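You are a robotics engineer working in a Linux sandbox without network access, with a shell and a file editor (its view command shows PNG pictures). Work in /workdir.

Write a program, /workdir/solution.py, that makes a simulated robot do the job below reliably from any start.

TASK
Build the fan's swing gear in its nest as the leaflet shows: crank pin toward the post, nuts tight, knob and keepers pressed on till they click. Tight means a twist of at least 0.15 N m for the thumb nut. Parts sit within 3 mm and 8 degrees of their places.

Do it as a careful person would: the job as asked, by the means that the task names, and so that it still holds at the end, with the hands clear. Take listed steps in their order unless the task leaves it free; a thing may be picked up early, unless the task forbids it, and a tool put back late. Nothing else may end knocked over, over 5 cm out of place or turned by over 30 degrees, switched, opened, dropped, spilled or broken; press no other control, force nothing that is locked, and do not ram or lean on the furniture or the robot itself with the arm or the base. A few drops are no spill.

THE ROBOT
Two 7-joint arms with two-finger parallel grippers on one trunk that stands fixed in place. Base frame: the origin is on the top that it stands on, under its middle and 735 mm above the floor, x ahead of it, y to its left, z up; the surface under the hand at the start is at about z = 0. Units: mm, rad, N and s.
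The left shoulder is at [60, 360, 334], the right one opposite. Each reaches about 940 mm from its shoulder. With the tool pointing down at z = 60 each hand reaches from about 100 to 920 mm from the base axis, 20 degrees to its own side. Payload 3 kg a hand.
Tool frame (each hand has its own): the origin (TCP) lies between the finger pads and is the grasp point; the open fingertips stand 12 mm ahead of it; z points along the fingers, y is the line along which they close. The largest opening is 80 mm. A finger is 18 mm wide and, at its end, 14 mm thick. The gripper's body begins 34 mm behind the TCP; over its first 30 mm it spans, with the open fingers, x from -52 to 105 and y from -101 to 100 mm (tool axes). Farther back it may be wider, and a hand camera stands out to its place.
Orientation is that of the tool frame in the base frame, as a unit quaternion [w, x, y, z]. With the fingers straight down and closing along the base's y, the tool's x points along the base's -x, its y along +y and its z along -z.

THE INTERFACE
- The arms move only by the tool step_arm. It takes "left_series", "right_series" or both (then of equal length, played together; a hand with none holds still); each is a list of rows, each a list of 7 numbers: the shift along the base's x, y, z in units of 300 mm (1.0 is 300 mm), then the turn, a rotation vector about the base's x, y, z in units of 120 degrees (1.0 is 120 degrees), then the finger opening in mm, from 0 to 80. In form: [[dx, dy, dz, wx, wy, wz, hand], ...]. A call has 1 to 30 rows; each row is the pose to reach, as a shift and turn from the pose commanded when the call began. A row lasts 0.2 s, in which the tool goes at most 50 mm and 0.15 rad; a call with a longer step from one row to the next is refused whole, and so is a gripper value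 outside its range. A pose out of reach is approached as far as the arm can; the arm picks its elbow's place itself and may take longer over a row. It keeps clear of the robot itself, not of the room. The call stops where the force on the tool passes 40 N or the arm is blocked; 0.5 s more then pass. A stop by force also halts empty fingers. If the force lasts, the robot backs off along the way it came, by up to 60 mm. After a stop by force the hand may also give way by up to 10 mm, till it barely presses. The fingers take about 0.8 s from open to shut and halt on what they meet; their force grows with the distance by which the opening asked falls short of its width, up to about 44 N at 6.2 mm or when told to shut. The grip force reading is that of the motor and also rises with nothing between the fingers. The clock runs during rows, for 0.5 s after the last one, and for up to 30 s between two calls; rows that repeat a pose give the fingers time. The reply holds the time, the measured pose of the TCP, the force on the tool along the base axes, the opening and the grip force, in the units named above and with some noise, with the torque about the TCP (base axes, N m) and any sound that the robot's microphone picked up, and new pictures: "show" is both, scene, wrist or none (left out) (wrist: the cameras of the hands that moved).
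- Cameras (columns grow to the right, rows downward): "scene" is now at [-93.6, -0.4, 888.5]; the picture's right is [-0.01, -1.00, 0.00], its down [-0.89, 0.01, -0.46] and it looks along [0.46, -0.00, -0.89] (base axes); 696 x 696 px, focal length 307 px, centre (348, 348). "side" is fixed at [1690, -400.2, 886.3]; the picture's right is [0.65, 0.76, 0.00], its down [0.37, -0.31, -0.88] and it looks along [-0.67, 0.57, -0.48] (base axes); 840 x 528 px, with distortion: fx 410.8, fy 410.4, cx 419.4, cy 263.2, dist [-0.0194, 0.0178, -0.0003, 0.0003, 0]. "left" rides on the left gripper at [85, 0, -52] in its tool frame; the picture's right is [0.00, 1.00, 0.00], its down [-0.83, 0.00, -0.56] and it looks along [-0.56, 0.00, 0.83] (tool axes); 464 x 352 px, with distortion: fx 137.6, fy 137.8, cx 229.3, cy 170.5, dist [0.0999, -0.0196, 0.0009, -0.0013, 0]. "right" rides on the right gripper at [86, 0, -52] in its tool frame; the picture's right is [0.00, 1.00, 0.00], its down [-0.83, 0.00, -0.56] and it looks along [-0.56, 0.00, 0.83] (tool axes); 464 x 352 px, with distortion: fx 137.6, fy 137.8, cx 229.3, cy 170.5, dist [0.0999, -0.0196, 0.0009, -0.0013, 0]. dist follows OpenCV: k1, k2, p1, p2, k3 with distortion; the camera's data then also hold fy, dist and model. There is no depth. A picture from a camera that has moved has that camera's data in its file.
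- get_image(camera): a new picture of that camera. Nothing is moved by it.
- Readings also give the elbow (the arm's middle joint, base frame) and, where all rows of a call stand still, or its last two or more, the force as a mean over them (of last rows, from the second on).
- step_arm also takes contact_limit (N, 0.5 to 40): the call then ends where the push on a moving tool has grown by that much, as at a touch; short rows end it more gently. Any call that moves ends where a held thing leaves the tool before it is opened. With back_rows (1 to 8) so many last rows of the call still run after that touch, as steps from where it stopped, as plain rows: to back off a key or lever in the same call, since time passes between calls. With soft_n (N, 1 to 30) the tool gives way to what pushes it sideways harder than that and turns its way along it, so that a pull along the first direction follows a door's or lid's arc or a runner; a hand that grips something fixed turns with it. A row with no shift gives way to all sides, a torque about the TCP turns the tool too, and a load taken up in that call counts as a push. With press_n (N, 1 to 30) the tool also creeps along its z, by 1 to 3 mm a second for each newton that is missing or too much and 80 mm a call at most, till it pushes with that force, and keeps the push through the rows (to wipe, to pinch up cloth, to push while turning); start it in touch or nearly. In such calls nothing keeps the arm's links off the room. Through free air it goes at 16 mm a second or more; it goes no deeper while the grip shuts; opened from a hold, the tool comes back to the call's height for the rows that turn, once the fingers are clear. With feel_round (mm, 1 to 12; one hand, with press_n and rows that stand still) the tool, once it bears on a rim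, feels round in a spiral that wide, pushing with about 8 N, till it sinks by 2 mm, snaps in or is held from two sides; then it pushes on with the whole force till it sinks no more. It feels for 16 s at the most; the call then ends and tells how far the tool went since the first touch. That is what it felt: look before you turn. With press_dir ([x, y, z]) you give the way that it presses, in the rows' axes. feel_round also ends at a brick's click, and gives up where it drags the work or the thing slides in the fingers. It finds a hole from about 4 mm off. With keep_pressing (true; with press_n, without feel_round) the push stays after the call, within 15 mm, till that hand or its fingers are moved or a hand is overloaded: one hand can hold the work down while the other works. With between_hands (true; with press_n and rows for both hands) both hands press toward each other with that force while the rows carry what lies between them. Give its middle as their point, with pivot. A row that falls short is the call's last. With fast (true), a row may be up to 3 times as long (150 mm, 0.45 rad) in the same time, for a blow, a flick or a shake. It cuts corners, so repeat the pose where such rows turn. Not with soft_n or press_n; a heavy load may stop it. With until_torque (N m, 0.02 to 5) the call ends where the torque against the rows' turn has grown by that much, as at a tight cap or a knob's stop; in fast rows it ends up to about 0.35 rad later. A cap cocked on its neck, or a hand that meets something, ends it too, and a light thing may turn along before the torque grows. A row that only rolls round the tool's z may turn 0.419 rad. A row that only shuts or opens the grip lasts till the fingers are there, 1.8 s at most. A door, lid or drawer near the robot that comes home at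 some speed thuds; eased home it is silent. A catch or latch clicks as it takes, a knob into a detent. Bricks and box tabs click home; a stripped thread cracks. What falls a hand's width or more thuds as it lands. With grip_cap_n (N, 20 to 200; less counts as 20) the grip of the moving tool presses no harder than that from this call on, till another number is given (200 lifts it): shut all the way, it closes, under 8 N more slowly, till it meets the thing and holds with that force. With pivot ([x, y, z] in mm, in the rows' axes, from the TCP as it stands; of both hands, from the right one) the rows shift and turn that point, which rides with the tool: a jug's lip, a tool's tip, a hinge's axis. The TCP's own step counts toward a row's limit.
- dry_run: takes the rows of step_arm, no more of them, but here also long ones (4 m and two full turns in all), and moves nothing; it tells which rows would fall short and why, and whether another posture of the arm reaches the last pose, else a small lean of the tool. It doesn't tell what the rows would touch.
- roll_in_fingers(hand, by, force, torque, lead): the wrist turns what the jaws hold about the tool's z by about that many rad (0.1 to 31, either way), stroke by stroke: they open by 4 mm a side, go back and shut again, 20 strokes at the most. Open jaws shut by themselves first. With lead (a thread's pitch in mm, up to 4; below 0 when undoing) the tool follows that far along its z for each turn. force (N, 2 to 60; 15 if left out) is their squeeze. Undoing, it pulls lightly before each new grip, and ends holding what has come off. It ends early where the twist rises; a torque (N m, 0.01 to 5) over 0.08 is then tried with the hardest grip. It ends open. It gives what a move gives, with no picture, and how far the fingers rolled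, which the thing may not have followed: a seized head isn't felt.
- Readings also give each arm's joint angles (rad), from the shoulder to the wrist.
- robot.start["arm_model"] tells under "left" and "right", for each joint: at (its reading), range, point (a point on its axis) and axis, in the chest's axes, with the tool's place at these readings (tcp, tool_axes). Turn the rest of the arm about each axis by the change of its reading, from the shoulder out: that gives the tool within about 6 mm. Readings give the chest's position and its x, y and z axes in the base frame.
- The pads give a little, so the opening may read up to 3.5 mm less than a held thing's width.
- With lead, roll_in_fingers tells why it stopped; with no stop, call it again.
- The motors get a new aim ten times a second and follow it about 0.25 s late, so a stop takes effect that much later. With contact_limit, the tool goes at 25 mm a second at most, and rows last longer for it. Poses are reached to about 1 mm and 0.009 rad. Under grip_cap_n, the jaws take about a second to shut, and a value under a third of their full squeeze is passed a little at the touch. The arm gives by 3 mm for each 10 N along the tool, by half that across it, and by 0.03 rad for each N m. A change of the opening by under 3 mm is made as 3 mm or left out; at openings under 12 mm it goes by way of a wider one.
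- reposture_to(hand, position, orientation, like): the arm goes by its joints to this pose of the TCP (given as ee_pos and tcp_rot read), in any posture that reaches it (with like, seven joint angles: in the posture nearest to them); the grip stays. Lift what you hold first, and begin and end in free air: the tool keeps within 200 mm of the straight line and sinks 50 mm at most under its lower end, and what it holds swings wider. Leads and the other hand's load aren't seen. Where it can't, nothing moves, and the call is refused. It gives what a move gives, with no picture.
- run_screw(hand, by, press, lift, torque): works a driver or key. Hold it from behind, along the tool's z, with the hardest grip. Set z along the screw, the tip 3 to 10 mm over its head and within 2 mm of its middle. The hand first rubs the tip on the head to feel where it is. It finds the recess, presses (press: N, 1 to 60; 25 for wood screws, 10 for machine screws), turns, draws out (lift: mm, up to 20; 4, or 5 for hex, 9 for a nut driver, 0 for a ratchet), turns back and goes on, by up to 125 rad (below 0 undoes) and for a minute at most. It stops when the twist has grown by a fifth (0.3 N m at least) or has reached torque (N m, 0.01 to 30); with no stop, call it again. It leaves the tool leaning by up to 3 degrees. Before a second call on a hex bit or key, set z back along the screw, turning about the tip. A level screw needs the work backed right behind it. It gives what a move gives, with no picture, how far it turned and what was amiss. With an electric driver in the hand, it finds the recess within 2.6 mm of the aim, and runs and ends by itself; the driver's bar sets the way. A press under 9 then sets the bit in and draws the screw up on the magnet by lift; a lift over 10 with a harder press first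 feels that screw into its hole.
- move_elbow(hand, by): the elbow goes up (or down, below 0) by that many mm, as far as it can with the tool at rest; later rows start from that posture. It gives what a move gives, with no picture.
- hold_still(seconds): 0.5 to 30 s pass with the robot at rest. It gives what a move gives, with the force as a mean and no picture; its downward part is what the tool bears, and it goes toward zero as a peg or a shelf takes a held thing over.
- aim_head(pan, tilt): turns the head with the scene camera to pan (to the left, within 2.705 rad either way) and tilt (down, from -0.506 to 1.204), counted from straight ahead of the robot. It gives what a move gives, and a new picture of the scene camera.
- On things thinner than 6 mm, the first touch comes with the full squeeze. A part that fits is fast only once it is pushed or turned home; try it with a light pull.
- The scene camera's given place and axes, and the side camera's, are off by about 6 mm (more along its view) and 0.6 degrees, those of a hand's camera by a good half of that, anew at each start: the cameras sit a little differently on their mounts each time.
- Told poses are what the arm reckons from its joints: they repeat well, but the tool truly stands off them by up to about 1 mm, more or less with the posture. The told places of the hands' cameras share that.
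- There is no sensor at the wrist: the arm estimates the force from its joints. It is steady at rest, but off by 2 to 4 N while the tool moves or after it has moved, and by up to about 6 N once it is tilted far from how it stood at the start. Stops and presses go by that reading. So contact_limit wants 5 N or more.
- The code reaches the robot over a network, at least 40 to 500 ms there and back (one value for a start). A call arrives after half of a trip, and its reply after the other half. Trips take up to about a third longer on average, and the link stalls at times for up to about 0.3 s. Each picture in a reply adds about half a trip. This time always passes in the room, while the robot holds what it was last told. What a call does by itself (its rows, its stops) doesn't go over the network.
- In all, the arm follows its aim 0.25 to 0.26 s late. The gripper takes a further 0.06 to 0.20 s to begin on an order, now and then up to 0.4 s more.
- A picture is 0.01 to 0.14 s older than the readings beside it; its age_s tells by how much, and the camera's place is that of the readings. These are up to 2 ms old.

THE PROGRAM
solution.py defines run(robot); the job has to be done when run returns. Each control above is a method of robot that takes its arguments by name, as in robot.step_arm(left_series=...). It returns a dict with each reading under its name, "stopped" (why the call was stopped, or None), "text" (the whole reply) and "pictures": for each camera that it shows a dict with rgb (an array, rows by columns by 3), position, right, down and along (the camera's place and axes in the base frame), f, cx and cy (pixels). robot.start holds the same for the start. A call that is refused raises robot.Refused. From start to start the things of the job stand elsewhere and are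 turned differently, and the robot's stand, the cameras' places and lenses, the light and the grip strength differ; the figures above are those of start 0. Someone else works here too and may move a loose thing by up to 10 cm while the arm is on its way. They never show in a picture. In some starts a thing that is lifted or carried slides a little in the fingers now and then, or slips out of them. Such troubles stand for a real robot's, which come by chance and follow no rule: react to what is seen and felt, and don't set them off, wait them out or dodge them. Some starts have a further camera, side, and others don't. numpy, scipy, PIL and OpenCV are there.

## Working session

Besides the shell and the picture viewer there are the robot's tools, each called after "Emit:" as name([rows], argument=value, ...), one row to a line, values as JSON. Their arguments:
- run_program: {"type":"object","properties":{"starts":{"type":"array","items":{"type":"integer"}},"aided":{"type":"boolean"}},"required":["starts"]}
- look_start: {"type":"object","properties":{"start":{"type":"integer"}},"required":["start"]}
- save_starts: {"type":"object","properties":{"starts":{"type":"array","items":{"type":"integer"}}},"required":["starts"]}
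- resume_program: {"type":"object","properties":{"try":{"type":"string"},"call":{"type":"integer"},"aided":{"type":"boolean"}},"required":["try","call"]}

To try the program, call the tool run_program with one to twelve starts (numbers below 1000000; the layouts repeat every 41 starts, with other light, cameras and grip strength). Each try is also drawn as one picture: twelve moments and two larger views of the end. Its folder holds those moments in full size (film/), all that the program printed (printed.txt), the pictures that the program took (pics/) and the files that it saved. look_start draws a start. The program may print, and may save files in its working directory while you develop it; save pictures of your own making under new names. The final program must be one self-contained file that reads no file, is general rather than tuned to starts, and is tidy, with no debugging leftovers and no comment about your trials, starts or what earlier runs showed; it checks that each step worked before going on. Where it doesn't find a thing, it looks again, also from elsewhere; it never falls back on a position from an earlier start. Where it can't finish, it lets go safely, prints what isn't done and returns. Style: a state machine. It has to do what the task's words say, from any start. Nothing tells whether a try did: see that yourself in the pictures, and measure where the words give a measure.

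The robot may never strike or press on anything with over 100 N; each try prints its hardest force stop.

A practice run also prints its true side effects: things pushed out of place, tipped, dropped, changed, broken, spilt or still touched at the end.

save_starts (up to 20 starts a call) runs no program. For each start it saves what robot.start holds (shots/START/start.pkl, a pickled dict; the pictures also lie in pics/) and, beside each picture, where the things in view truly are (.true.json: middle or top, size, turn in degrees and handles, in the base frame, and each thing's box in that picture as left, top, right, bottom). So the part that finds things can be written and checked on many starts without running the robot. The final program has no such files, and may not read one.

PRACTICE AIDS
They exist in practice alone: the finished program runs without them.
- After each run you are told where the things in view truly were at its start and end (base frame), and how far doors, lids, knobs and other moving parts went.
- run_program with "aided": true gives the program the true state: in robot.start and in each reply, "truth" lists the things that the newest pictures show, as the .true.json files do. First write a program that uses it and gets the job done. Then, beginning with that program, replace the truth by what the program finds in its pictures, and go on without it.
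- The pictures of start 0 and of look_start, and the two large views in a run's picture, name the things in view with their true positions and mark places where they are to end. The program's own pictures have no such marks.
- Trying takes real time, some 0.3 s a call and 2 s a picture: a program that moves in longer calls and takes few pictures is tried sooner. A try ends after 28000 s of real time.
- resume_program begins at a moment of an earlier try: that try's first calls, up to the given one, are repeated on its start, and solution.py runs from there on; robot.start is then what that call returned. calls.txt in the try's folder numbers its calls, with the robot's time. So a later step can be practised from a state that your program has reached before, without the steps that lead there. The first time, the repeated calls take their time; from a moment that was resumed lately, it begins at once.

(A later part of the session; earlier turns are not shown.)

Emit:
run_program(starts=[0,1,2,3,4,5,7,8,10,11], aided=true)

```text
start 0: the program ran to its end; ended at 862 s after 382 calls; force stops 0; side effects: sg nut0 is still touched; picture: runs/021_start0/film.png
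truly, at the start (base frame, mm): worm shaft middle [294.0, 220.0, 26.0], turned -90.0 degrees; clutch spindle middle [270.0, 300.0, 44.0], turned -90.0 degrees; idler gear middle [428.0, 297.0, 23.0], turned 142.0 degrees; crank gear middle [338.0, 314.0, 44.0], turned -12.0 degrees; worm gear middle [417.0, 244.0, 20.0], turned 165.0 degrees; gear case lid middle [430.0, -175.0, 23.0], turned -90.0 degrees; swing link middle [335.0, -150.0, 23.0], turned -90.0 degrees; thumb nut middle [259.0, -103.0, 19.0], turned -156.0 degrees; thumb nut middle [140.0, -249.0, 7.0], turned 85.0 degrees; pull knob middle [204.0, -385.0, 9.0], turned 158.0 degrees; link keeper middle [477.0, -273.0, 18.0], turned -108.0 degrees; link keeper middle [331.0, -378.0, 6.0], turned -165.0 degrees; swing gear leaflet middle [632.0, 50.0, 133.0], turned -90.0 degrees; gear case middle [360.0, 32.0, 45.0], turned -90.0 degrees; swing gear board middle [360.0, 50.0, 14.0], turned -90.0 degrees
truly, at the end (base frame, mm): worm shaft middle [356.0, 87.0, 39.0], turned -75.0 degrees; clutch spindle middle [365.0, 71.0, 53.0], turned -63.0 degrees; crank gear middle [379.0, 17.0, 55.0], turned -77.0 degrees; gear case lid middle [372.0, 45.0, 57.0], turned -75.0 degrees; swing link middle [335.0, -150.0, 23.0], turned -90.0 degrees; thumb nut middle [410.0, 51.0, 80.0], turned -107.0 degrees; thumb nut middle [140.0, -249.0, 7.0], turned 85.0 degrees; pull knob middle [204.0, -385.0, 9.0], turned 158.0 degrees; link keeper middle [477.0, -273.0, 18.0], turned -108.0 degrees; link keeper middle [331.0, -378.0, 6.0], turned -165.0 degrees; gear case middle [379.0, 23.0, 54.0], turned -75.0 degrees; swing gear board middle [360.0, 50.0, 14.0], turned -90.0 degrees; swing gear leaflet middle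 [632.0, 50.0, 133.0], turned -90.0 degrees
step 8 t 862 cpu 70 ['the nut does not get tight', 'the left arm did not get through: stopped in row 2', 'the thumb nut does not go in', 'the thumb nut does not go in']

start 1: the program ran to its end; ended at 1387 s after 552 calls; force stops 0; side effects: none; picture: runs/021_start1/film.png
truly, at the start (base frame, mm): worm shaft middle [294.0, 120.0, 26.0], turned -90.0 degrees; clutch spindle middle [270.0, 200.0, 44.0], turned -90.0 degrees; idler gear middle [405.0, 319.0, 23.0], turned 19.0 degrees; crank gear middle [361.0, 212.0, 44.0], turned -36.0 degrees; worm gear middle [499.0, 28.0, 20.0], turned -34.0 degrees; gear case lid middle [430.0, -275.0, 23.0], turned -90.0 degrees; swing link middle [335.0, -250.0, 23.0], turned -90.0 degrees; thumb nut middle [238.0, -245.0, 19.0], turned -55.0 degrees; pull knob middle [189.0, -345.0, 9.0], turned 80.0 degrees; link keeper middle [363.0, -436.0, 18.0], turned 50.0 degrees; link keeper middle [416.0, -363.0, 18.0], turned 66.0 degrees; swing gear leaflet middle [632.0, -50.0, 133.0], turned -90.0 degrees; gear case middle [360.0, -68.0, 45.0], turned -90.0 degrees; swing gear board middle [360.0, -50.0, 14.0], turned -90.0 degrees
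truly, at the end (base frame, mm): worm shaft middle [354.0, 1.0, 33.0], turned -90.0 degrees; clutch spindle middle [360.0, -19.0, 47.0], turned -73.0 degrees; idler gear middle [360.0, -44.0, 35.0], turned 39.0 degrees; crank gear middle [360.0, -74.0, 47.0], turned -96.0 degrees; gear case lid middle [361.0, -45.0, 49.0], turned -90.0 degrees; swing link middle [360.0, -110.0, 67.0], turned -89.0 degrees; thumb nut middle [401.0, -50.0, 66.0], turned 1.0 degrees; thumb nut middle [319.0, -50.0, 66.0], turned -115.0 degrees; pull knob middle [360.0, -19.0, 79.0], turned 179.0 degrees; link keeper middle [360.0, -138.0, 75.0], turned 98.0 degrees; link keeper middle [359.0, -81.0, 75.0], turned 117.0 degrees
step 14 t 1386 cpu 91 ['the worm gear is not where it was']

start 2: the program ran to its end; ended at 525 s after 247 calls; force stops 0; side effects: sg idler is still touched; picture: runs/021_start2/film.png
truly, at the start (base frame, mm): worm shaft middle [294.0, 220.0, 26.0], turned -90.0 degrees; clutch spindle middle [270.0, 300.0, 44.0], turned -90.0 degrees; idler gear middle [312.0, 381.0, 23.0], turned 56.0 degrees; crank gear middle [374.0, 417.0, 44.0], turned 178.0 degrees; worm gear middle [460.0, 112.0, 20.0], turned -115.0 degrees; gear case lid middle [437.0, -215.0, 23.0], turned -100.0 degrees; swing link middle [335.0, -150.0, 23.0], turned -90.0 degrees; thumb nut middle [299.0, -178.0, 19.0], turned -117.0 degrees; thumb nut middle [134.0, -216.0, 7.0], turned -6.0 degrees; pull knob middle [249.0, -337.0, 21.0], turned 39.0 degrees; link keeper middle [413.0, -361.0, 18.0], turned -166.0 degrees; link keeper middle [440.0, -315.0, 18.0], turned 27.0 degrees; swing gear leaflet middle [632.0, 50.0, 133.0], turned -90.0 degrees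; gear case middle [360.0, 32.0, 45.0], turned -90.0 degrees; swing gear board middle [360.0, 50.0, 14.0], turned -90.0 degrees
truly, at the end (base frame, mm): worm shaft middle [355.0, 100.0, 33.0], turned -90.0 degrees; clutch spindle middle [360.0, 82.0, 47.0], turned -79.0 degrees; idler axle middle [359.0, 55.0, 35.0], turned 3.0 degrees; idler gear middle [359.0, 54.0, 36.0], turned 56.0 degrees; crank gear middle [374.0, 417.0, 44.0], turned 178.0 degrees; worm gear middle [460.0, 112.0, 20.0], turned -115.0 degrees; clutch spring middle [291.0, -361.0, 17.0], turned 98.0 degrees; gear case lid middle [437.0, -215.0, 23.0], turned -100.0 degrees; swing link middle [335.0, -150.0, 23.0], turned -90.0 degrees; thumb nut middle [299.0, -178.0, 19.0], turned -117.0 degrees; thumb nut middle [134.0, -216.0, 7.0], turned -6.0 degrees; pull knob middle [249.0, -337.0, 21.0], turned 39.0 degrees; gear case middle [360.0, 32.0, 45.0], turned -90.0 degrees; swing gear board middle [360.0, 50.0, 14.0], turned -90.0 degrees; swing gear leaflet middle [632.0, 50.0, 133.0], turned -90.0 degrees
step 3 t 525 cpu 44 ['the idler gear does not go in', 'the idler gear does not go in', 'the idler gear does not go in', 'the idler gear does not go in']

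start 3: the program ran to its end; ended at 931 s after 409 calls; force stops 0; side effects: sg nut0 is still touched; picture: runs/021_start3/film.png
truly, at the start (base frame, mm): worm shaft middle [294.0, 220.0, 26.0], turned -90.0 degrees; clutch spindle middle [270.0, 300.0, 44.0], turned -90.0 degrees; idler gear middle [318.0, 417.0, 23.0], turned -174.0 degrees; crank gear middle [463.0, 345.0, 44.0], turned -14.0 degrees; worm gear middle [414.0, -83.0, 20.0], turned -154.0 degrees; gear case lid middle [435.0, -239.0, 23.0], turned 78.0 degrees; swing link middle [335.0, -150.0, 23.0], turned -90.0 degrees; thumb nut middle [212.0, -133.0, 19.0], turned 38.0 degrees; thumb nut middle [192.0, -261.0, 11.0], turned 148.0 degrees; pull knob middle [241.0, -353.0, 21.0], turned 69.0 degrees; link keeper middle [415.0, -362.0, 18.0], turned -178.0 degrees; link keeper middle [423.0, -331.0, 18.0], turned 97.0 degrees; swing gear leaflet middle [632.0, 50.0, 133.0], turned -90.0 degrees; gear case middle [360.0, 32.0, 45.0], turned -90.0 degrees; swing gear board middle [360.0, 50.0, 14.0], turned -90.0 degrees
truly, at the end (base frame, mm): worm shaft middle [357.0, 100.0, 38.0], turned -85.0 degrees; clutch spindle middle [362.0, 82.0, 53.0], turned -73.0 degrees; idler gear middle [366.0, 56.0, 42.0], turned 160.0 degrees; crank gear middle [367.0, 26.0, 55.0], turned -84.0 degrees; gear case lid middle [365.0, 55.0, 57.0], turned -85.0 degrees; swing link middle [335.0, -150.0, 23.0], turned -90.0 degrees; thumb nut middle [403.0, 54.0, 80.0], turned 40.0 degrees; thumb nut middle [191.0, -261.0, 11.0], turned 151.0 degrees; pull knob middle [241.0, -353.0, 21.0], turned 69.0 degrees; link keeper middle [415.0, -362.0, 18.0], turned -178.0 degrees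; gear case middle [367.0, 32.0, 53.0], turned -85.0 degrees; swing gear board middle [360.0, 50.0, 14.0], turned -90.0 degrees; swing gear leaflet middle [632.0, 50.0, 133.0], turned -90.0 degrees
step 8 t 931 cpu 65 ['the nut does not get tight', 'the left arm did not get through: stopped in row 2', 'the thumb nut does not go in', 'the thumb nut does not go in']

start 4: the program ran to its end; ended at 995 s after 429 calls; force stops 0; side effects: sg nut0 is still touched; picture: runs/021_start4/film.png
truly, at the start (base frame, mm): worm shaft middle [245.0, 270.0, 26.0], turned -90.0 degrees; clutch spindle middle [220.0, 350.0, 44.0], turned -90.0 degrees; idler gear middle [389.0, 441.0, 23.0], turned -169.0 degrees; crank gear middle [269.0, 400.0, 44.0], turned 152.0 degrees; worm gear middle [424.0, 153.0, 20.0], turned -7.0 degrees; gear case lid middle [359.0, -300.0, 23.0], turned 93.0 degrees; swing link middle [285.0, -100.0, 23.0], turned -90.0 degrees; thumb nut middle [234.0, -49.0, 19.0], turned 103.0 degrees; thumb nut middle [59.0, -223.0, 7.0], turned -36.0 degrees; pull knob middle [206.0, -209.0, 21.0], turned -132.0 degrees; link keeper middle [409.0, -189.0, 18.0], turned 47.0 degrees; swing gear leaflet middle [582.0, 100.0, 133.0], turned -90.0 degrees; gear case middle [310.0, 82.0, 45.0], turned -90.0 degrees; swing gear board middle [310.0, 100.0, 14.0], turned -90.0 degrees
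truly, at the end (base frame, mm): worm shaft middle [306.0, 145.0, 39.0], turned -87.0 degrees; clutch spindle middle [311.0, 127.0, 53.0], turned 165.0 degrees; idler gear middle [314.0, 101.0, 43.0], turned -155.0 degrees; crank gear middle [314.0, 71.0, 55.0], turned -87.0 degrees; gear case lid middle [313.0, 100.0, 57.0], turned -87.0 degrees; swing link middle [285.0, -100.0, 23.0], turned -90.0 degrees; thumb nut middle [351.0, 98.0, 80.0], turned 74.0 degrees; thumb nut middle [59.0, -223.0, 7.0], turned -36.0 degrees; pull knob middle [206.0, -209.0, 21.0], turned -132.0 degrees; link keeper middle [350.0, -176.0, 18.0], turned 52.0 degrees; link keeper middle [363.0, -122.0, 18.0], turned 102.0 degrees; gear case middle [314.0, 77.0, 54.0], turned -87.0 degrees; swing gear board middle [310.0, 100.0, 14.0], turned -90.0 degrees; swing gear leaflet middle [582.0, 100.0, 133.0], turned -90.0 degrees; speed switch board middle [123.0, 157.0, -154.0], turned -90.0 degrees
step 8 t 995 cpu 84 ['the idler axle is not where it was', 'the lid does not go in', 'the nut does not get tight', 'the left arm did not get through: stopped in row 2', 'the thumb nut does not go in', 'the thumb nut does not go in']

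start 5: the program ran to its end; ended at 1211 s after 482 calls; force stops 0; side effects: none; picture: runs/021_start5/film.png
truly, at the start (base frame, mm): worm shaft middle [294.0, 220.0, 26.0], turned -90.0 degrees; clutch spindle middle [270.0, 300.0, 44.0], turned -90.0 degrees; idler gear middle [495.0, 351.0, 23.0], turned -116.0 degrees; crank gear middle [323.0, 329.0, 44.0], turned -113.0 degrees; worm gear middle [482.0, 144.0, 20.0], turned 64.0 degrees; gear case lid middle [455.0, -177.0, 23.0], turned 75.0 degrees; swing link middle [335.0, -150.0, 23.0], turned -90.0 degrees; thumb nut middle [153.0, -77.0, 7.0], turned -1.0 degrees; thumb nut middle [279.0, -277.0, 19.0], turned -15.0 degrees; pull knob middle [164.0, -237.0, 9.0], turned -10.0 degrees; link keeper middle [404.0, -368.0, 18.0], turned -141.0 degrees; link keeper middle [376.0, -291.0, 18.0], turned 150.0 degrees; swing gear leaflet middle [634.0, 38.0, 133.0], turned -90.0 degrees
truly, at the end (base frame, mm): worm shaft middle [354.0, 100.0, 33.0], turned -90.0 degrees; clutch spindle middle [360.0, 82.0, 47.0], turned -79.0 degrees; idler gear middle [360.0, 56.0, 35.0], turned -116.0 degrees; crank gear middle [360.0, 26.0, 47.0], turned -91.0 degrees; gear case lid middle [360.0, 55.0, 49.0], turned -90.0 degrees; swing link middle [360.0, -10.0, 67.0], turned -90.0 degrees; thumb nut middle [319.0, 50.0, 66.0], turned 163.0 degrees; thumb nut middle [401.0, 49.0, 66.0], turned -19.0 degrees; pull knob middle [360.0, 82.0, 79.0], turned 110.0 degrees; link keeper middle [360.0, -38.0, 75.0], turned -92.0 degrees; link keeper middle [360.0, 19.0, 75.0], turned 106.0 degrees
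step 14 t 1211 cpu 73 []

start 7: the program ran to its end; ended at 1222 s after 439 calls; force stops 0; side effects: sg nut1 is still touched; picture: runs/021_start7/film.png
truly, at the start (base frame, mm): worm shaft middle [294.0, 220.0, 26.0], turned -90.0 degrees; clutch spindle middle [270.0, 300.0, 44.0], turned -90.0 degrees; idler gear middle [360.0, 358.0, 23.0], turned 158.0 degrees; crank gear middle [447.0, 409.0, 44.0], turned -88.0 degrees; worm gear middle [444.0, -75.0, 20.0], turned -130.0 degrees; gear case lid middle [442.0, -210.0, 23.0], turned 12.0 degrees; swing link middle [335.0, -150.0, 23.0], turned -90.0 degrees; thumb nut middle [214.0, -189.0, 19.0], turned -153.0 degrees; thumb nut middle [276.0, -361.0, 19.0], turned -111.0 degrees; pull knob middle [176.0, -283.0, 9.0], turned -154.0 degrees; link keeper middle [420.0, -307.0, 18.0], turned -4.0 degrees; link keeper middle [343.0, -363.0, 18.0], turned -103.0 degrees; swing gear leaflet middle [632.0, 50.0, 133.0], turned -90.0 degrees; gear case middle [360.0, 32.0, 45.0], turned -90.0 degrees; swing gear board middle [360.0, 50.0, 14.0], turned -90.0 degrees
truly, at the end (base frame, mm): worm shaft middle [349.0, 101.0, 41.0], turned -90.0 degrees; clutch spindle middle [356.0, 82.0, 53.0], turned -78.0 degrees; idler gear middle [354.0, 56.0, 42.0], turned 128.0 degrees; crank gear middle [356.0, 25.0, 53.0], turned -90.0 degrees; gear case lid middle [356.0, 55.0, 56.0], turned -90.0 degrees; swing link middle [335.0, -150.0, 23.0], turned -90.0 degrees; thumb nut middle [398.0, 50.0, 68.0], turned -137.0 degrees; thumb nut middle [317.0, 50.0, 79.0], turned -74.0 degrees; pull knob middle [176.0, -283.0, 9.0], turned -154.0 degrees; link keeper middle [420.0, -307.0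, 18.0], turned -4.0 degrees; link keeper middle [343.0, -363.0, 18.0], turned -103.0 degrees; gear case middle [355.0, 32.0, 52.0], turned -90.0 degrees; swing gear board middle [360.0, 50.0, 14.0], turned -90.0 degrees; swing gear leaflet middle [632.0, 50.0, 133.0], turned -90.0 degrees
step 9 t 1222 cpu 70 ['the nut does not get tight', 'the thumb nut does not go in', 'the thumb nut does not go in', 'the thumb nut does not go in']

start 8: the program ran to its end; ended at 1429 s after 564 calls; force stops 4, the hardest at 46 N; side effects: none; picture: runs/021_start8/film.png
truly, at the start (base frame, mm): worm shaft middle [295.0, 220.0, 26.0], turned -90.0 degrees; clutch spindle middle [270.0, 300.0, 44.0], turned -90.0 degrees; idler gear middle [467.0, 354.0, 23.0], turned 21.0 degrees; crank gear middle [370.0, 380.0, 44.0], turned 9.0 degrees; worm gear middle [505.0, 76.0, 20.0], turned -163.0 degrees; gear case lid middle [430.0, -175.0, 23.0], turned -90.0 degrees; swing link middle [335.0, -150.0, 23.0], turned -90.0 degrees; thumb nut middle [221.0, -176.0, 19.0], turned -11.0 degrees; thumb nut middle [209.0, -355.0, 19.0], turned -19.0 degrees; pull knob middle [251.0, -337.0, 21.0], turned 135.0 degrees; swing gear leaflet middle [638.0, 41.0, 133.0], turned -90.0 degrees
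truly, at the end (base frame, mm): worm shaft middle [354.0, 101.0, 33.0], turned -90.0 degrees; clutch spindle middle [360.0, 82.0, 47.0], turned -78.0 degrees; idler gear middle [360.0, 56.0, 35.0], turned 21.0 degrees; crank gear middle [360.0, 25.0, 47.0], turned -86.0 degrees; gear case lid middle [360.0, 54.0, 49.0], turned -90.0 degrees; swing link middle [361.0, -10.0, 67.0], turned -90.0 degrees; thumb nut middle [401.0, 50.0, 66.0], turned -8.0 degrees; thumb nut middle [319.0, 49.0, 66.0], turned 119.0 degrees; pull knob middle [360.0, 82.0, 79.0], turned -127.0 degrees; link keeper middle [361.0, -38.0, 75.0], turned -17.0 degrees; link keeper middle [361.0, 18.0, 75.0], turned -171.0 degrees
step 14 t 1428 cpu 207 ['no grip on the worm gear', 'the keeper does not click', 'the keeper does not click', 'the keeper does not click']

start 10: the program ran to its end; ended at 1297 s after 562 calls; force stops 0; side effects: none; picture: runs/021_start10/film.png
truly, at the start (base frame, mm): worm shaft middle [294.0, 170.0, 26.0], turned -90.0 degrees; clutch spindle middle [270.0, 250.0, 44.0], turned -90.0 degrees; idler gear middle [490.0, 311.0, 23.0], turned 105.0 degrees; crank gear middle [362.0, 419.0, 44.0], turned -26.0 degrees; worm gear middle [377.0, 206.0, 20.0], turned -117.0 degrees; gear case lid middle [481.0, -306.0, 23.0], turned 104.0 degrees; swing link middle [335.0, -200.0, 23.0], turned -90.0 degrees; thumb nut middle [215.0, -251.0, 19.0], turned 142.0 degrees; thumb nut middle [253.0, -401.0, 19.0], turned 32.0 degrees; pull knob middle [185.0, -400.0, 9.0], turned 100.0 degrees; link keeper middle [405.0, -466.0, 6.0], turned 114.0 degrees; link keeper middle [374.0, -375.0, 18.0], turned -18.0 degrees; swing gear leaflet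 middle [632.0, 0.0, 133.0], turned -90.0 degrees; gear case middle [360.0, -18.0, 45.0], turned -90.0 degrees; swing gear board middle [360.0, 0.0, 14.0], turned -90.0 degrees
truly, at the end (base frame, mm): worm shaft middle [354.0, 50.0, 33.0], turned -91.0 degrees; clutch spindle middle [360.0, 31.0, 47.0], turned -79.0 degrees; idler gear middle [360.0, 5.0, 35.0], turned 104.0 degrees; crank gear middle [360.0, -24.0, 47.0], turned -93.0 degrees; worm gear middle [361.0, 31.0, 38.0], turned -89.0 degrees; gear case lid middle [361.0, 5.0, 49.0], turned -90.0 degrees; swing link middle [359.0, -60.0, 67.0], turned -90.0 degrees; thumb nut middle [401.0, -1.0, 66.0], turned -151.0 degrees; thumb nut middle [319.0, 0.0, 66.0], turned -122.0 degrees; pull knob middle [360.0, 31.0, 79.0], turned 170.0 degrees
step 14 t 1297 cpu 100 ['the left arm did not get through: out of reach']

start 11: the program ran to its end; ended at 1205 s after 513 calls; force stops 0; side effects: none; picture: runs/021_start11/film.png
truly, at the start (base frame, mm): worm shaft middle [295.0, 120.0, 26.0], turned -90.0 degrees; clutch spindle middle [270.0, 200.0, 44.0], turned -90.0 degrees; idler gear middle [390.0, 309.0, 23.0], turned 85.0 degrees; crank gear middle [348.0, 195.0, 44.0], turned -82.0 degrees; worm gear middle [475.0, 129.0, 20.0], turned 56.0 degrees; gear case lid middle [431.0, -426.0, 23.0], turned 10.0 degrees; swing link middle [335.0, -250.0, 23.0], turned -90.0 degrees; thumb nut middle [294.0, -182.0, 19.0], turned -79.0 degrees; thumb nut middle [279.0, -406.0, 19.0], turned 38.0 degrees; pull knob middle [203.0, -323.0, 21.0], turned 135.0 degrees; link keeper middle [471.0, -333.0, 18.0], turned 53.0 degrees; link keeper middle [415.0, -295.0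, 18.0], turned -112.0 degrees; swing gear leaflet middle [632.0, -50.0, 133.0], turned -90.0 degrees; gear case middle [360.0, -68.0, 45.0], turned -90.0 degrees; swing gear board middle [360.0, -50.0, 14.0], turned -90.0 degrees
truly, at the end (base frame, mm): worm shaft middle [355.0, 0.0, 33.0], turned -90.0 degrees; clutch spindle middle [360.0, -18.0, 47.0], turned -78.0 degrees; idler gear middle [360.0, -44.0, 35.0], turned 86.0 degrees; crank gear middle [360.0, -74.0, 47.0], turned -90.0 degrees; worm gear middle [360.0, -18.0, 38.0], turned -14.0 degrees; gear case lid middle [361.0, -46.0, 49.0], turned -90.0 degrees; swing link middle [360.0, -110.0, 67.0], turned -90.0 degrees; thumb nut middle [401.0, -50.0, 66.0], turned -125.0 degrees; thumb nut middle [319.0, -50.0, 66.0], turned -21.0 degrees; pull knob middle [360.0, -18.0, 79.0], turned -86.0 degrees; link keeper middle [360.0, -81.0, 75.0], turned -162.0 degrees
step 14 t 1205 cpu 81 []
```

```bash
cd /workdir; cut -c1-260 runs/021_start0/dev.txt | sed -n '1,400p' | awk '/step 7 lid: choose/{p=1} p'; for s in 0 1 3 4 5 7 8 10 11; do echo == $s; grep -h "rolled" runs/021_start$s/dev.txt | cut -c1-330; done
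```

```text
[302] t=521 cpu=55 pic=77 step 7 lid: choose
  plan [(1.37)] True left [ 430.46 -156.87   30.93] yaw -90 lean 0 -> [360.19  72.89  56.93] yaw -90 lean 0
[302] t=521 cpu=56 pic=77 step 7 lid: approach
  near [-0.09 -0.41 -0.01] [ 0.    0.   -0.02] 0.89 contrast [0.68] [ 430.36 -175.28   22.92] [(([ 430., -175.,   23.]), -90.0, 0)]
[308] t=531 cpu=56 pic=78 step 7 lid: grip
  width 57.8 [ 0.9 -1.8  0.5] [ 0.32  0.18 -0.22]
  in hand [-0.25 -0.29  0.01] [ 0.02 -0.3  -0.06] 0.88 TRUE [(([ 0.37, -0.69,  0.05]), (-90.0, 0))]
[311] t=534 cpu=56 pic=79 step 7 lid: carry
[314] t=540 cpu=56 pic=79 step 7 lid: align
  in hand [-0.09 -0.31 -0.02] [ 0.02 -0.18 -0.04] 0.91 TRUE [(([ 0.96, -0.31,  0.44]), (-90.0, 0))]
  case [ 0.17  0.36 -0.03] 0.59 error [  0.     0.29 -29.58] [0.38 0.24 0.04]
[315] t=540 cpu=56 pic=80 step 7 lid: insert
  short by 0.12 [-0.67 -0.34] [ 0.8 -1.2  3.2]
[316] t=544 cpu=56 pic=80 step 7 lid: release
[318] t=546 cpu=56 pic=80 step 7 lid: verify
  verify [-0.24  0.44 -0.12] [ 0.1  -0.17 -0.11] 0.85 TRUE [(([-0.19,  0.11,  0.07]), (-90.0, 0))] -90.0
[323] t=556 cpu=58 pic=82 step 8 thumb nut: choose
  plan [(0.99)] True left [ 259.36 -102.96   26.93] yaw -70 lean 0 -> [401.19  49.88  74.93] yaw -0 lean 0
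[323] t=556 cpu=62 pic=82 step 8 thumb nut: approach
  near [ 0.3  -0.81  0.02] [0. 0. 0.] 0.98 contrast [0.88] [ 259.66 -103.78   18.45] [(([ 259., -103.,   19.]), -156.0, 0), (([ 140., -249.,    7.]), 85.0, 0)]
[327] t=568 cpu=62 pic=83 step 8 thumb nut: grip
  width 24.0 [-0.8 -1.7  2.3] [ 0.24 -0.42  0.25]
  in hand [-0.21 -0.26  0.04] [-0.    0.09  0.  ] 0.88 TRUE [(([ 0.73, -0.67, -0.55]), (-156.0, 0))]
[330] t=571 cpu=62 pic=84 step 8 thumb nut: carry
[333] t=576 cpu=62 pic=84 step 8 thumb nut: align
  in hand [-0.13 -0.18  0.02] [-0.01  0.24 -0.  ] 0.87 TRUE [(([ 0.76, -0.02,  0.2 ]), (-86.0, 0))]
  case [ 0.64  0.41 -0.38] 0.73 error [  1.09   0.32 -21.16] [ 0.06 -0.07  0.05]
  in hand [-0.18 -0.21 -0.  ] [-0.01 -0.29  0.  ] 0.84 TRUE [(([0.76, 0.09, 0.41]), (-86.0, 0))]
  case [0.65 0.24 0.05] 0.7 error [  0.1    0.28 -16.94] [ 0.05 -0.06  0.05]
[336] t=577 cpu=62 pic=86 step 8 thumb nut: insert
  short by 5.98 [0.37 0.1 ] [ 1.9 -0.3  3.2]
[337] t=579 cpu=62 pic=86 step 8 thumb nut: screw
  rolled 3.28 ['fingers rolled: 20.42', 'strokes: 7']
  rolled 1.48 ['fingers rolled: 15.708', 'strokes: 6']
  rolled 3.88 ['fingers rolled: 15.708', 'strokes: 6']
  TROUBLE the nut does not get tight
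[340] t=778 cpu=62 pic=86 step 8 thumb nut: recover
[342] t=780 cpu=62 pic=86 step 8 thumb nut: survey
  sighting thumb nut [426.09  21.9   16.93] 0.57
  inspect thumb nut [415.78  48.4   16.93] 0.37
  inspect thumb nut [408.42  49.88  65.93] 0.32
  fit thumb nut [401.57  50.    67.04] [0. 0. 1.] 0 [1.27 0.6  0.76] [(([401.,  50.,  66.]), -123.0, 0), (([ 140., -249.,    7.]), 85.0, 0)]
[354] t=799 cpu=65 pic=89 step 8 thumb nut: choose
  plan [(1.4)] True left [401.57  50.    75.54] yaw -0 lean 0 -> [401.19  49.88  74.93] yaw -0 lean 0
[354] t=799 cpu=69 pic=89 step 8 thumb nut: approach
  near [-0.29  0.05 -0.  ] [0. 0. 0.] 0.88 contrast [0.84] [401.28  50.06  67.04] [(([401.,  50.,  66.]), -123.0, 0), (([ 140., -249.,    7.]), 85.0, 0)]
[360] t=813 cpu=69 pic=90 step 8 thumb nut: grip
  width 24.0 [-0.3  1.3  3.3] [-0.18  0.54  0.26]
  in hand [-0.4  -0.19 -0.03] [0.  0.1 0. ] 0.82 TRUE [(([ 0.09, -0.51,  0.82]), (-123.0, 0))]
[363] t=815 cpu=69 pic=91 step 8 thumb nut: carry
  TROUBLE the left arm did not get through: stopped in row 2 (left hand): the force on the tool changed by as much as was asked; the commanded pose now lies on the row's line, as far along as the tool got
[365] t=818 cpu=69 pic=91 step 8 thumb nut: recover
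[366] t=818 cpu=69 pic=91 step 8 thumb nut: align
  in hand [-1.1  -0.02 -0.1 ] [-0.   -1.25 -0.  ] 0.24 TRUE [(([-0.94, -0.18,  1.  ]), (-111.0, 33))]
  case [ 0.6  -1.27  0.43] 0.18 error [ -0.29  -1.58 -40.14] [-0.25  0.26  0.16]
  in hand [-0.2 -0.  -0. ] [-0.    1.08  0.  ] 0.34 TRUE [(([-3.42, -0.45, -2.13]), (-113.0, 14))]
  case [ 0.5  -0.9   0.41] 0.14 error [  0.14   0.61 -17.03] [ 0.19 -0.3  -0.26]
  in hand [-0.25  0.02 -0.01] [0.   0.36 0.  ] 0.31 TRUE [(([-3.16, -0.48, -2.15]), (-113.0, 14))]
  case [ 0.35 -0.35  0.49] 0.12 error [ -0.32   0.11 -16.93] [0.25 0.16 0.1 ]
[371] t=820 cpu=70 pic=94 step 8 thumb nut: insert
  short by 15.23 [1.83 0.26] [3.4 0.2 1.7]
  felt, short by 10.63 [7.03 1.36] [-1.3 -3.2  4.2] ["left joints allow a turn about the tool's z of: [5.236, -2.094]", 'the left tool went since the first touch: [5.2, 1.0, -4.8]']
  TROUBLE the thumb nut does not go in
[373] t=839 cpu=70 pic=94 step 8 thumb nut: recover
[374] t=840 cpu=70 pic=94 step 8 thumb nut: align
  in hand [-0.42 -0.02 -0.02] [-0.    0.55  0.  ] 0.33 TRUE [(([-3.61, -0.04, -1.54]), (-105.0, 15))]
  case [ 0.13  0.57 -0.05] 0.11 error [ -6.98  -1.25 -19.13] [ 0.76 -0.65 -2.66]
  in hand [-0.34  0.01 -0.02] [-0.01  0.36 -0.  ] 0.3 TRUE [(([-3.32, -0.59, -1.39]), (-107.0, 15))]
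  case [ 0.41 -0.31  0.52] 0.12 error [ -1.07   0.04 -18.66] [ 0.53 -0.21 -0.43]
  in hand [-0.35  0.   -0.02] [ 0.    1.32 -0.  ] 0.34 TRUE [(([-4.05, -0.07, -1.68]), (-108.0, 15))]
  case [ 0.67 -1.1   0.95] 0.13 error [ -1.08  -0.25 -17.94] [ 0.25 -0.13  0.1 ]
[380] t=843 cpu=70 pic=97 step 8 thumb nut: insert
  short by 15.16 [1.93 0.32] [ 2.2 -1.7 -0.5]
  felt, short by 10.56 [4.33 2.32] [-0.8 -4.6  4. ] ["left joints allow a turn about the tool's z of: [5.236, -2.094]", 'the left tool went since the first touch: [1.6, 2.1, -3.9]']
  TROUBLE the thumb nut does not go in
[382] t=862 cpu=70 pic=97 step 8 thumb nut: recover
[382] t=862 cpu=70 pic=97 step 8 thumb nut: give_up
Not done: thumb nut, thumb nut, link, pull knob, keeper, keeper
== 0
  rolled 3.28 ['fingers rolled: 20.42', 'strokes: 7']
  rolled 1.48 ['fingers rolled: 15.708', 'strokes: 6']
  rolled 3.88 ['fingers rolled: 15.708', 'strokes: 6']
== 1
  rolled 2.6 ['fingers rolled: 20.595', 'strokes: 7']
  rolled 1.9 ['fingers rolled: 15.708', 'strokes: 6']
  rolled 2.2 ['fingers rolled: 1.937', 'strokes: 4', 'stopped: the twist at the wrist rose to the torque asked for']
  rolled 3.61 ['fingers rolled: 20.769', 'strokes: 7']
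  rolled 1.31 ['fingers rolled: 15.708', 'strokes: 6']
  rolled 2.91 ['fingers rolled: 5.603', 'strokes: 6', 'stopped: the twist at the wrist rose to the torque asked for']
== 3
  rolled 2.5 ['fingers rolled: 20.42', 'strokes: 7']
  rolled -0.5 ['fingers rolled: 15.708', 'strokes: 6']
  rolled 2.1 ['fingers rolled: 15.708', 'strokes: 6']
== 4
  rolled 1.68 ['fingers rolled: 20.595', 'strokes: 7']
  rolled 1.08 ['fingers rolled: 15.708', 'strokes: 6']
  rolled 2.88 ['fingers rolled: 15.708', 'strokes: 6']
== 5
  rolled 1.84 ['fingers rolled: 20.42', 'strokes: 7']
  rolled -1.26 ['fingers rolled: 15.708', 'strokes: 6']
  rolled -0.86 ['fingers rolled: 7.4', 'strokes: 6', 'stopped: the twist at the wrist rose to the torque asked for']
  rolled 1.39 ['fingers rolled: 20.595', 'strokes: 7']
  rolled 0.09 ['fingers rolled: 15.708', 'strokes: 6']
  rolled 2.59 ['fingers rolled: 14.19', 'strokes: 7', 'stopped: the twist at the wrist rose to the torque asked for']
== 7
  rolled 4.05 ['fingers rolled: 20.42', 'strokes: 7']
  rolled 1.65 ['fingers rolled: 15.708', 'strokes: 6']
  rolled 1.25 ['fingers rolled: 2.426', 'strokes: 4', 'stopped: the twist at the wrist rose to the torque asked for']
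  rolled 3.04 ['fingers rolled: 20.595', 'strokes: 7']
  rolled 1.44 ['fingers rolled: 15.708', 'strokes: 6']
  rolled 5.04 ['fingers rolled: 15.656', 'strokes: 7']
== 8
  rolled 3.25 ['fingers rolled: 20.42', 'strokes: 7']
  rolled 1.55 ['fingers rolled: 15.708', 'strokes: 6']
  rolled 4.35 ['fingers rolled: 13.003', 'strokes: 7', 'stopped: the twist at the wrist rose to the torque asked for']
  rolled 3.37 ['fingers rolled: 20.595', 'strokes: 7']
  rolled 3.37 ['fingers rolled: 15.708', 'strokes: 6']
  rolled 8.37 ['fingers rolled: 15.481', 'strokes: 7', 'stopped: the twist at the wrist rose to the torque asked for']
== 10
  rolled 1.58 ['fingers rolled: 20.595', 'strokes: 7']
  rolled -1.82 ['fingers rolled: 15.708', 'strokes: 6']
  rolled -2.12 ['fingers rolled: 2.304', 'strokes: 4', 'stopped: the twist at the wrist rose to the torque asked for']
  rolled 5.0 ['fingers rolled: 17.279', 'strokes: 7']
  rolled 2.9 ['fingers rolled: 15.708', 'strokes: 6']
  rolled 2.2 ['fingers rolled: 5.288', 'strokes: 5', 'stopped: the twist at the wrist rose to the torque asked for']
== 11
  rolled 2.9 ['fingers rolled: 20.595', 'strokes: 7']
  rolled 1.2 ['fingers rolled: 15.708', 'strokes: 6']
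  rolled 2.0 ['fingers rolled: 2.95', 'strokes: 5', 'stopped: the twist at the wrist rose to the torque asked for']
  rolled 2.06 ['fingers rolled: 17.279', 'strokes: 7']
  rolled -0.54 ['fingers rolled: 15.708', 'strokes: 6']
  rolled -2.44 ['fingers rolled: 5.288', 'strokes: 5', 'stopped: the twist at the wrist rose to the torque asked for']
```

```bash
cd /workdir && cat > /tmp/r.py <<'E'
import pickle,sys,numpy as np
np.set_printoptions(precision=3,suppress=True,linewidth=200)
for run in sys.argv[1:]:
    print(run); T=pickle.load(open(f'/workdir/runs/{run}/trace.pkl','rb'))
    for i,(n,name,k,r) in enumerate(T):
        if name=='roll_in_fingers':
            h=k['hand']; t0=T[i-1][3].get('time_s')
            print(n,h,'%.0fs'%(r['time_s']-t0),np.array(r[h+'_ee_pos']),'q7',r[h+'_joint angles'][6],'w',r[h+'_grip_width'],np.array(r[h+'_ft_force']),np.array(r[h+'_moment']),[l for l in r['text'].split('\n') if l.startswith(('fing','stro','stop','hea','note'))])
print(T[[i for i,t in enumerate(T) if t[1]=='roll_in_fingers'][0]][3])
E
python3 /tmp/r.py 021_start{0,3,4,7,8,5,1}; grep -n -i "roll" runs/01[345]_start2/printed.txt | cut -c1-300 | head -20
```

```text
021_start0
338 left 66s [400.1  50.4  78.5] q7 -3.355 w 38.6 [ 2.1 -1.3  3.4] [0.19 0.34 0.  ] ['head pan, tilt: [-0.007, 1.091]', 'fingers rolled: 20.42', 'strokes: 7']
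339 left 64s [400.4  50.7  76.7] q7 -3.344 w 37.5 [ 0.4 -2.   1.6] [0.43 0.31 0.02] ['head pan, tilt: [-0.007, 1.091]', 'fingers rolled: 15.708', 'strokes: 6']
340 left 70s [400.   52.3  79.1] q7 -3.323 w 37.3 [0.3 0.7 2.3] [-0.02  0.12  0.1 ] ['head pan, tilt: [-0.007, 1.091]', 'fingers rolled: 15.708', 'strokes: 6']
021_start3
369 left 65s [400.7  50.8  78.8] q7 -3.375 w 37.4 [ 0.   0.  -0.1] [ 0.05  0.   -0.11] ['head pan, tilt: [0.073, 1.047]', 'fingers rolled: 20.42', 'strokes: 7']
370 left 61s [400.2  50.7  75.8] q7 -3.358 w 37.4 [0.4 0.6 0.3] [-0.09  0.06 -0.08] ['head pan, tilt: [0.073, 1.047]', 'fingers rolled: 15.708', 'strokes: 6']
371 left 67s [400.   49.9  78.4] q7 -3.355 w 37.4 [0.9 0.5 1.2] [0.   0.13 0.  ] ['head pan, tilt: [0.073, 1.047]', 'fingers rolled: 15.708', 'strokes: 6']
021_start4
376 left 65s [350.7 100.4  76.3] q7 -3.526 w 36.4 [-0.8  2.2  0.9] [-0.16 -0.16  0.03] ['fingers rolled: 20.595', 'strokes: 7']
377 left 61s [350.8 101.2  75.7] q7 -3.498 w 37.4 [-1.2  2.4  1.3] [-0.25 -0.21  0.11] ['fingers rolled: 15.708', 'strokes: 6']
378 left 67s [349.9 100.5  77.5] q7 -3.47 w 37.1 [-0.5  2.1  1.2] [-0.19 -0.12  0.07] ['fingers rolled: 15.708', 'strokes: 6']
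021_start7
354 left 66s [400.9  51.2  78.3] q7 -3.374 w 38.5 [ 1.   0.  -0.6] [0.22 0.09 0.06] ['head pan, tilt: [0.073, 1.122]', 'fingers rolled: 20.42', 'strokes: 7']
355 left 62s [400.4  50.7  75.9] q7 -3.351 w 38.5 [1.3 0.  0. ] [0.1  0.2  0.06] ['head pan, tilt: [0.073, 1.122]', 'fingers rolled: 15.708', 'strokes: 6']
356 left 37s [400.3  50.6  75.5] q7 -2.379 w 38.1 [0.4 0.1 0.2] [0.06 0.14 0.01] ['head pan, tilt: [0.073, 1.122]', 'fingers rolled: 2.426', 'strokes: 4', 'stopped: the twist at the wrist rose to the torque asked for']
385 left 64s [318.4  50.7  78.1] q7 -3.412 w 38.1 [ 1.8 -0.3  0.8] [0.16 0.26 0.07] ['head pan, tilt: [0.073, 1.122]', 'fingers rolled: 20.595', 'strokes: 7']
386 left 62s [318.3  50.9  76.5] q7 -3.346 w 37.4 [ 2.  -0.9 -0.2] [0.05 0.24 0.05] ['head pan, tilt: [0.073, 1.122]', 'fingers rolled: 15.708', 'strokes: 6']
387 left 79s [318.5  51.3  80.1] q7 -2.379 w 37.4 [ 1.3  1.1 -0.4] [ 0.09  0.2  -0.11] ['head pan, tilt: [0.073, 1.122]', 'fingers rolled: 15.656', 'strokes: 7']
021_start8
350 left 65s [400.4  50.2  77.8] q7 -3.365 w 37.4 [-0.1  0.8 -1.2] [ 0.   -0.01  0.13] ['fingers rolled: 20.42', 'strokes: 7']
351 left 62s [400.3  50.6  76.1] q7 -3.342 w 37.4 [-0.6  1.2 -1.9] [-0.18 -0.19  0.14] ['fingers rolled: 15.708', 'strokes: 6']
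352 left 74s [400.4  49.4  78.9] q7 -0.972 w 36.9 [-0.1  1.2 -1. ] [-0.08  0.    0.16] ['fingers rolled: 13.003', 'strokes: 7', 'stopped: the twist at the wrist rose to the torque asked for']
404 left 65s [318.2  50.6  77.8] q7 -3.426 w 36.5 [-0.2 -0.2 -1. ] [ 0.   -0.07  0.05] ['fingers rolled: 20.595', 'strokes: 7']
405 left 61s [318.4  50.7  77.8] q7 -3.353 w 37.4 [-1.2  0.8  0.1] [-0.14 -0.04  0.15] ['fingers rolled: 15.708', 'strokes: 6']
406 left 84s [318.6  50.6  82.8] q7 -2.733 w 36.7 [-0.8 -0.5 -0.9] [-0.03  0.    0.03] ['fingers rolled: 15.481', 'strokes: 7', 'stopped: the twist at the wrist rose to the torque asked for']
021_start5
330 left 64s [400.6  50.9  77. ] q7 -3.362 w 37.4 [1.2 0.2 1.1] [ 0.24  0.16 -0.01] ['fingers rolled: 20.42', 'strokes: 7']
331 left 60s [401.   51.4  73.9] q7 -3.33 w 37.4 [-1.2 -0.4 -1.3] [ 0.11 -0.11 -0.08] ['fingers rolled: 15.708', 'strokes: 6']
332 left 54s [400.2  50.1  74.3] q7 -1.662 w 37.2 [ 0.6 -1.   1.5] [ 0.12  0.12 -0.13] ['fingers rolled: 7.4', 'strokes: 6', 'stopped: the twist at the wrist rose to the torque asked for']
360 left 65s [318.5  51.3  76.7] q7 -3.389 w 36.5 [ 0.7 -1.3  0. ] [0.12 0.21 0.02] ['fingers rolled: 20.595', 'strokes: 7']
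361 left 61s [318.3  50.8  75.4] q7 -3.346 w 37.4 [ 1.7 -0.9  0.1] [ 0.07  0.19 -0.1 ] ['fingers rolled: 15.708', 'strokes: 6']
362 left 75s [318.4  51.1  77.9] q7 -2.025 w 37.2 [ 0.8 -0.2 -1.5] [0.02 0.1  0.02] ['fingers rolled: 14.19', 'strokes: 7', 'stopped: the twist at the wrist rose to the torque asked for']
021_start1
367 left 65s [400.7 -49.   77.8] q7 -3.368 w 37.4 [-0.1 -0.3  1.6] [-0.07  0.04  0.  ] ['head pan, tilt: [-0.192, 1.129]', 'fingers rolled: 20.595', 'strokes: 7']
368 left 63s [400.8 -48.3  77.1] q7 -3.363 w 37.4 [-1.4 -1.4  0.9] [-0.1   0.03 -0.07] ['head pan, tilt: [-0.192, 1.129]', 'fingers rolled: 15.708', 'strokes: 6']
369 left 34s [400.6 -49.7  77.4] q7 -1.388 w 36.9 [-0.9 -0.6  1. ] [-0.06  0.01 -0.05] ['head pan, tilt: [-0.192, 1.129]', 'fingers rolled: 1.937', 'strokes: 4', 'stopped: the twist at the wrist rose to the torque asked for']
420 left 65s [318.4 -49.8  78.5] q7 -3.37 w 38.0 [-0.2  0.4  1.5] [-0.29  0.08  0.17] ['head pan, tilt: [-0.192, 1.129]', 'fingers rolled: 20.769', 'strokes: 7']
421 left 61s [318.1 -49.5  76.2] q7 -3.353 w 37.4 [-1.2  0.1  2. ] [-0.18  0.03  0.01] ['head pan, tilt: [-0.192, 1.129]', 'fingers rolled: 15.708', 'strokes: 6']
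422 left 48s [318.9 -49.3  77.8] q7 -2.95 w 37.2 [-0.8  0.   1.1] [-0.16 -0.1   0.15] ['head pan, tilt: [-0.192, 1.129]', 'fingers rolled: 5.603', 'strokes: 6', 'stopped: the twist at the wrist rose to the torque asked for']
{'stopped': None, 'text': 'time_s: 752.3\nleft_ee_pos: [400.7, -49.0, 77.8]\nleft_tcp_rot: [0.007, -0.643, 0.766, -0.002]\nleft_ft_force: [-0.1, -0.3, 1.6]\nleft_mean force: [-0.14, -0.23, 1.48]\nleft_moment: [-0.07, 0.04, 0.0]\nleft_grip_width: 37.4\nleft_finger_force: 0.0\nleft_joint angles: [-0.112, 0.702, 0.948, 2.21, -0.955, 0.717, -3.368]\nleft_elbow: [306.9, 320.0, 544.0]\nright_ee_pos: [346.0, -271.3, 804.1]\nright_tcp_rot: [0.192, -0.146, 0.97, 0.03]\nright_ft_force: [-0.8, 0.5, -0.1]\nright_mean force: [-0.8, 0.53, -0.13]\nright_moment: [0.16, 0.03, 0.05]\nright_grip_width: 80.0\nright_finger_force: 0.1\nright_joint angles: [0.269, -0.552, 0.012, 1.401, 0.016, 1.899, -0.01]\nright_elbow: [-32.0, -384.0, 646.1]\nchest position: [0.0, -0.0, 334.0]\nchest axes: [[1.0, 0.0, 0.0], [0.0, 1.0, 0.0], [0.0, 0.0, 1.0]]\nhead pan, tilt: [-0.192, 1.129]\nfingers rolled: 20.595\nstrokes: 7', 'time_s': 752.3, 'left_ee_pos': [400.7, -49.0, 77.8], 'left_tcp_rot': [0.007, -0.643, 0.766, -0.002], 'left_ft_force': [-0.1, -0.3, 1.6], 'left_mean force': [-0.14, -0.23, 1.48], 'left_moment': [-0.07, 0.04, 0.0], 'left_grip_width': 37.4, 'left_finger_force': 0.0, 'left_joint angles': [-0.112, 0.702, 0.948, 2.21, -0.955, 0.717, -3.368], 'left_elbow': [306.9, 320.0, 544.0], 'right_ee_pos': [346.0, -271.3, 804.1], 'right_tcp_rot': [0.192, -0.146, 0.97, 0.03], 'right_ft_force': [-0.8, 0.5, -0.1], 'right_mean force': [-0.8, 0.53, -0.13], 'right_moment': [0.16, 0.03, 0.05], 'right_grip_width': 80.0, 'right_finger_force': 0.1, 'right_joint angles': [0.269, -0.552, 0.012,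 1.401, 0.016, 1.899, -0.01], 'right_elbow': [-32.0, -384.0, 646.1], 'chest position': [0.0, -0.0, 334.0], 'chest axes': [[1.0, 0.0, 0.0], [0.0, 1.0, 0.0], [0.0, 0.0, 1.0]], 'head pan, tilt': [-0.192, 1.129], 'fingers rolled': 20.595, 'strokes': 7, 'truth': [{'name': 'worm shaft', 'centre': [354.0, 1.0, 33.0], 'size': [14.0, 83.0, 14.0], 'yaw': -90.0, 'tilt': 0, 'foot_top_z': [27.0, 40.0]}, {'name': 'clutch spindle', 'centre': [360.0, -18.0, 47.0], 'size': [15.0, 15.0, 63.0], 'yaw': -78.0, 'tilt': 0, 'foot_top_z': [15.0, 78.0]}, {'name': 'idler axle', 'centre': [360.0, -44.0, 35.0], 'size': [6.0, 6.0, 39.0], 'yaw': -90.0, 'tilt': 0, 'foot_top_z': [15.0, 54.0]}, {'name': 'idler gear', 'centre': [360.0, -44.0, 35.0], 'size': [35.0, 35.0, 22.0], 'yaw': 39.0, 'tilt': 0, 'foot_top_z': [24.0, 46.0]}, {'name': 'crank gear', 'centre': [360.0, -74.0, 47.0], 'size': [43.0, 43.0, 63.0], 'yaw': -89.0, 'tilt': 0, 'foot_top_z': [15.0, 78.0]}, {'name': 'worm gear', 'centre': [360.0, -18.0, 38.0], 'size': [27.0, 27.0, 16.0], 'yaw': 48.0, 'tilt': 0, 'foot_top_z': [30.0, 46.0]}, {'name': 'clutch spring', 'centre': [360.0, -18.0, 51.0], 'size': [13.0, 13.0, 10.0], 'yaw': -128.0, 'tilt': 0, 'foot_top_z': [46.0, 56.0]}, {'name': 'gear case lid', 'centre': [360.0, -44.0, 49.0], 'size': [116.0, 100.0, 22.0], 'yaw': -90.0, 'tilt': 0, 'foot_top_z': [38.0, 60.0]}, {'name': 'swing link', 'centre': [335.0, -250.0, 23.0], 'size': [72.0, 15.0, 5.0], 'yaw': -90.0, 'tilt': 0, 'foot_top_z': [20.0, 25.0]}, {'name': 'thumb nut', 'centre': [401.0, -49.0, 69.0], 'size': [25.0, 24.0, 13.0], 'yaw': -63.0, 'tilt': 0, 'foot_top_z': [63.0, 76.0]}, {'name': 'pull knob', 'centre': [189.0, -345.0, 9.0], 'size': [20.0, 20.0, 18.0], 'yaw': 80.0, 'tilt': 0, 'foot_top_z': [0.0, 18.0]}, {'name': 'gear case', 'centre': [360.0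, -68.0, 45.0], 'size': [162.0, 98.0, 66.0], 'yaw': -90.0, 'tilt': 0, 'foot_top_z': [12.0, 78.0]}, {'name': 'swing gear board', 'centre': [360.0, -50.0, 14.0], 'size': [840.0, 320.0, 27.0], 'yaw': -90.0, 'tilt': 0, 'foot_top_z': [0.0, 27.0]}, {'name': 'swing gear leaflet', 'centre': [632.0, -50.0, 133.0], 'size': [420.0, 193.0, 265.0], 'yaw': -90.0, 'tilt': 0, 'foot_top_z': [0.0, 265.0]}]}
runs/014_start2/printed.txt:1:3.14 453.4 [400.7  49.9  81.1] yaw 180 lean 0.2 38.0 [-1.7  0.7  1.3] [-0.06, -0.09, -0.03] ['fingers rolled: 3.142', 'strokes: 2'] None ['stopped', 'text', 'time_s', 'chest position', 'chest axes', 'head pan, tilt', 'fingers rolled', 'strokes', 'truth', 'pictures']
runs/014_start2/printed.txt:3:3.14 472.1 [401.   49.9  80.5] yaw 180 lean 0.5 38.2 [0.  0.2 0.3] [-0.09, 0.24, 0.04] ['fingers rolled: 3.142', 'strokes: 3'] None ['stopped', 'text', 'time_s', 'chest position', 'chest axes', 'head pan, tilt', 'fingers rolled', 'strokes', 'truth', 'pictures']
runs/014_start2/printed.txt:5:6.28 501.8 [400.7  49.9  78.9] yaw 179 lean 0.2 38.0 [ 1.3 -0.3 -0.2] [-0.05, 0.03, -0.03] ['fingers rolled: 6.283', 'strokes: 4'] None ['stopped', 'text', 'time_s', 'chest position', 'chest axes', 'head pan, tilt', 'fingers rolled', 'strokes', 'truth', 'pictures']
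runs/014_start2/printed.txt:7:12 553.7 [400.8  50.3  76.5] yaw -149 lean 0.8 37.4 [0.1 1.5 0.6] [-0.05, 0.11, 0.04] ['fingers rolled: 12.008', 'strokes: 6'] None ['stopped', 'text', 'time_s', 'chest position', 'chest axes', 'head pan, tilt', 'fingers rolled', 'strokes', 'truth', 'pictures']
runs/014_start2/printed.txt:9:12 604.8 [400.8  50.9  74.7] yaw -117 lean 1.5 37.4 [-1.   1.6  0.1] [-0.3, 0.02, 0.03] ['fingers rolled: 12.008', 'strokes: 6'] None ['stopped', 'text', 'time_s', 'chest position', 'chest axes', 'head pan, tilt', 'fingers rolled', 'strokes', 'truth', 'pictures']
runs/014_start2/printed.txt:11:12 634.2 [401.4  50.2  74.8] yaw -136 lean 1.0 37.3 [0.8 1.3 0.1] [-0.34, 0.02, -0.09] ['fingers rolled: 3.421', 'strokes: 4', 'stopped: the twist at the wrist rose to the torque asked for'] the twist at the wrist rose to the torque asked for ['stopped', 'text', 'time_
runs/015_start2/printed.txt:5:  roll 510.0 ['fingers rolled: 12.008', 'strokes: 5'] [400.8  50.   77.7] [('thumb nut', [401.0, 50.0, 69.0], 177.0, 0, [63.0, 76.0]), ('thumb nut', [134.0, -216.0, 7.0], -6.0, 0, [0.0, 13.0])]
runs/015_start2/printed.txt:34:  roll 650.4 ['fingers rolled: 12.008', 'strokes: 6'] [318.4  51.   76.2] [('thumb nut', [400.0, 50.0, 69.0], 177.0, 0, [63.0, 76.0]), ('thumb nut', [318.0, 50.0, 66.0], 96.0, 0, [60.0, 73.0])]
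```

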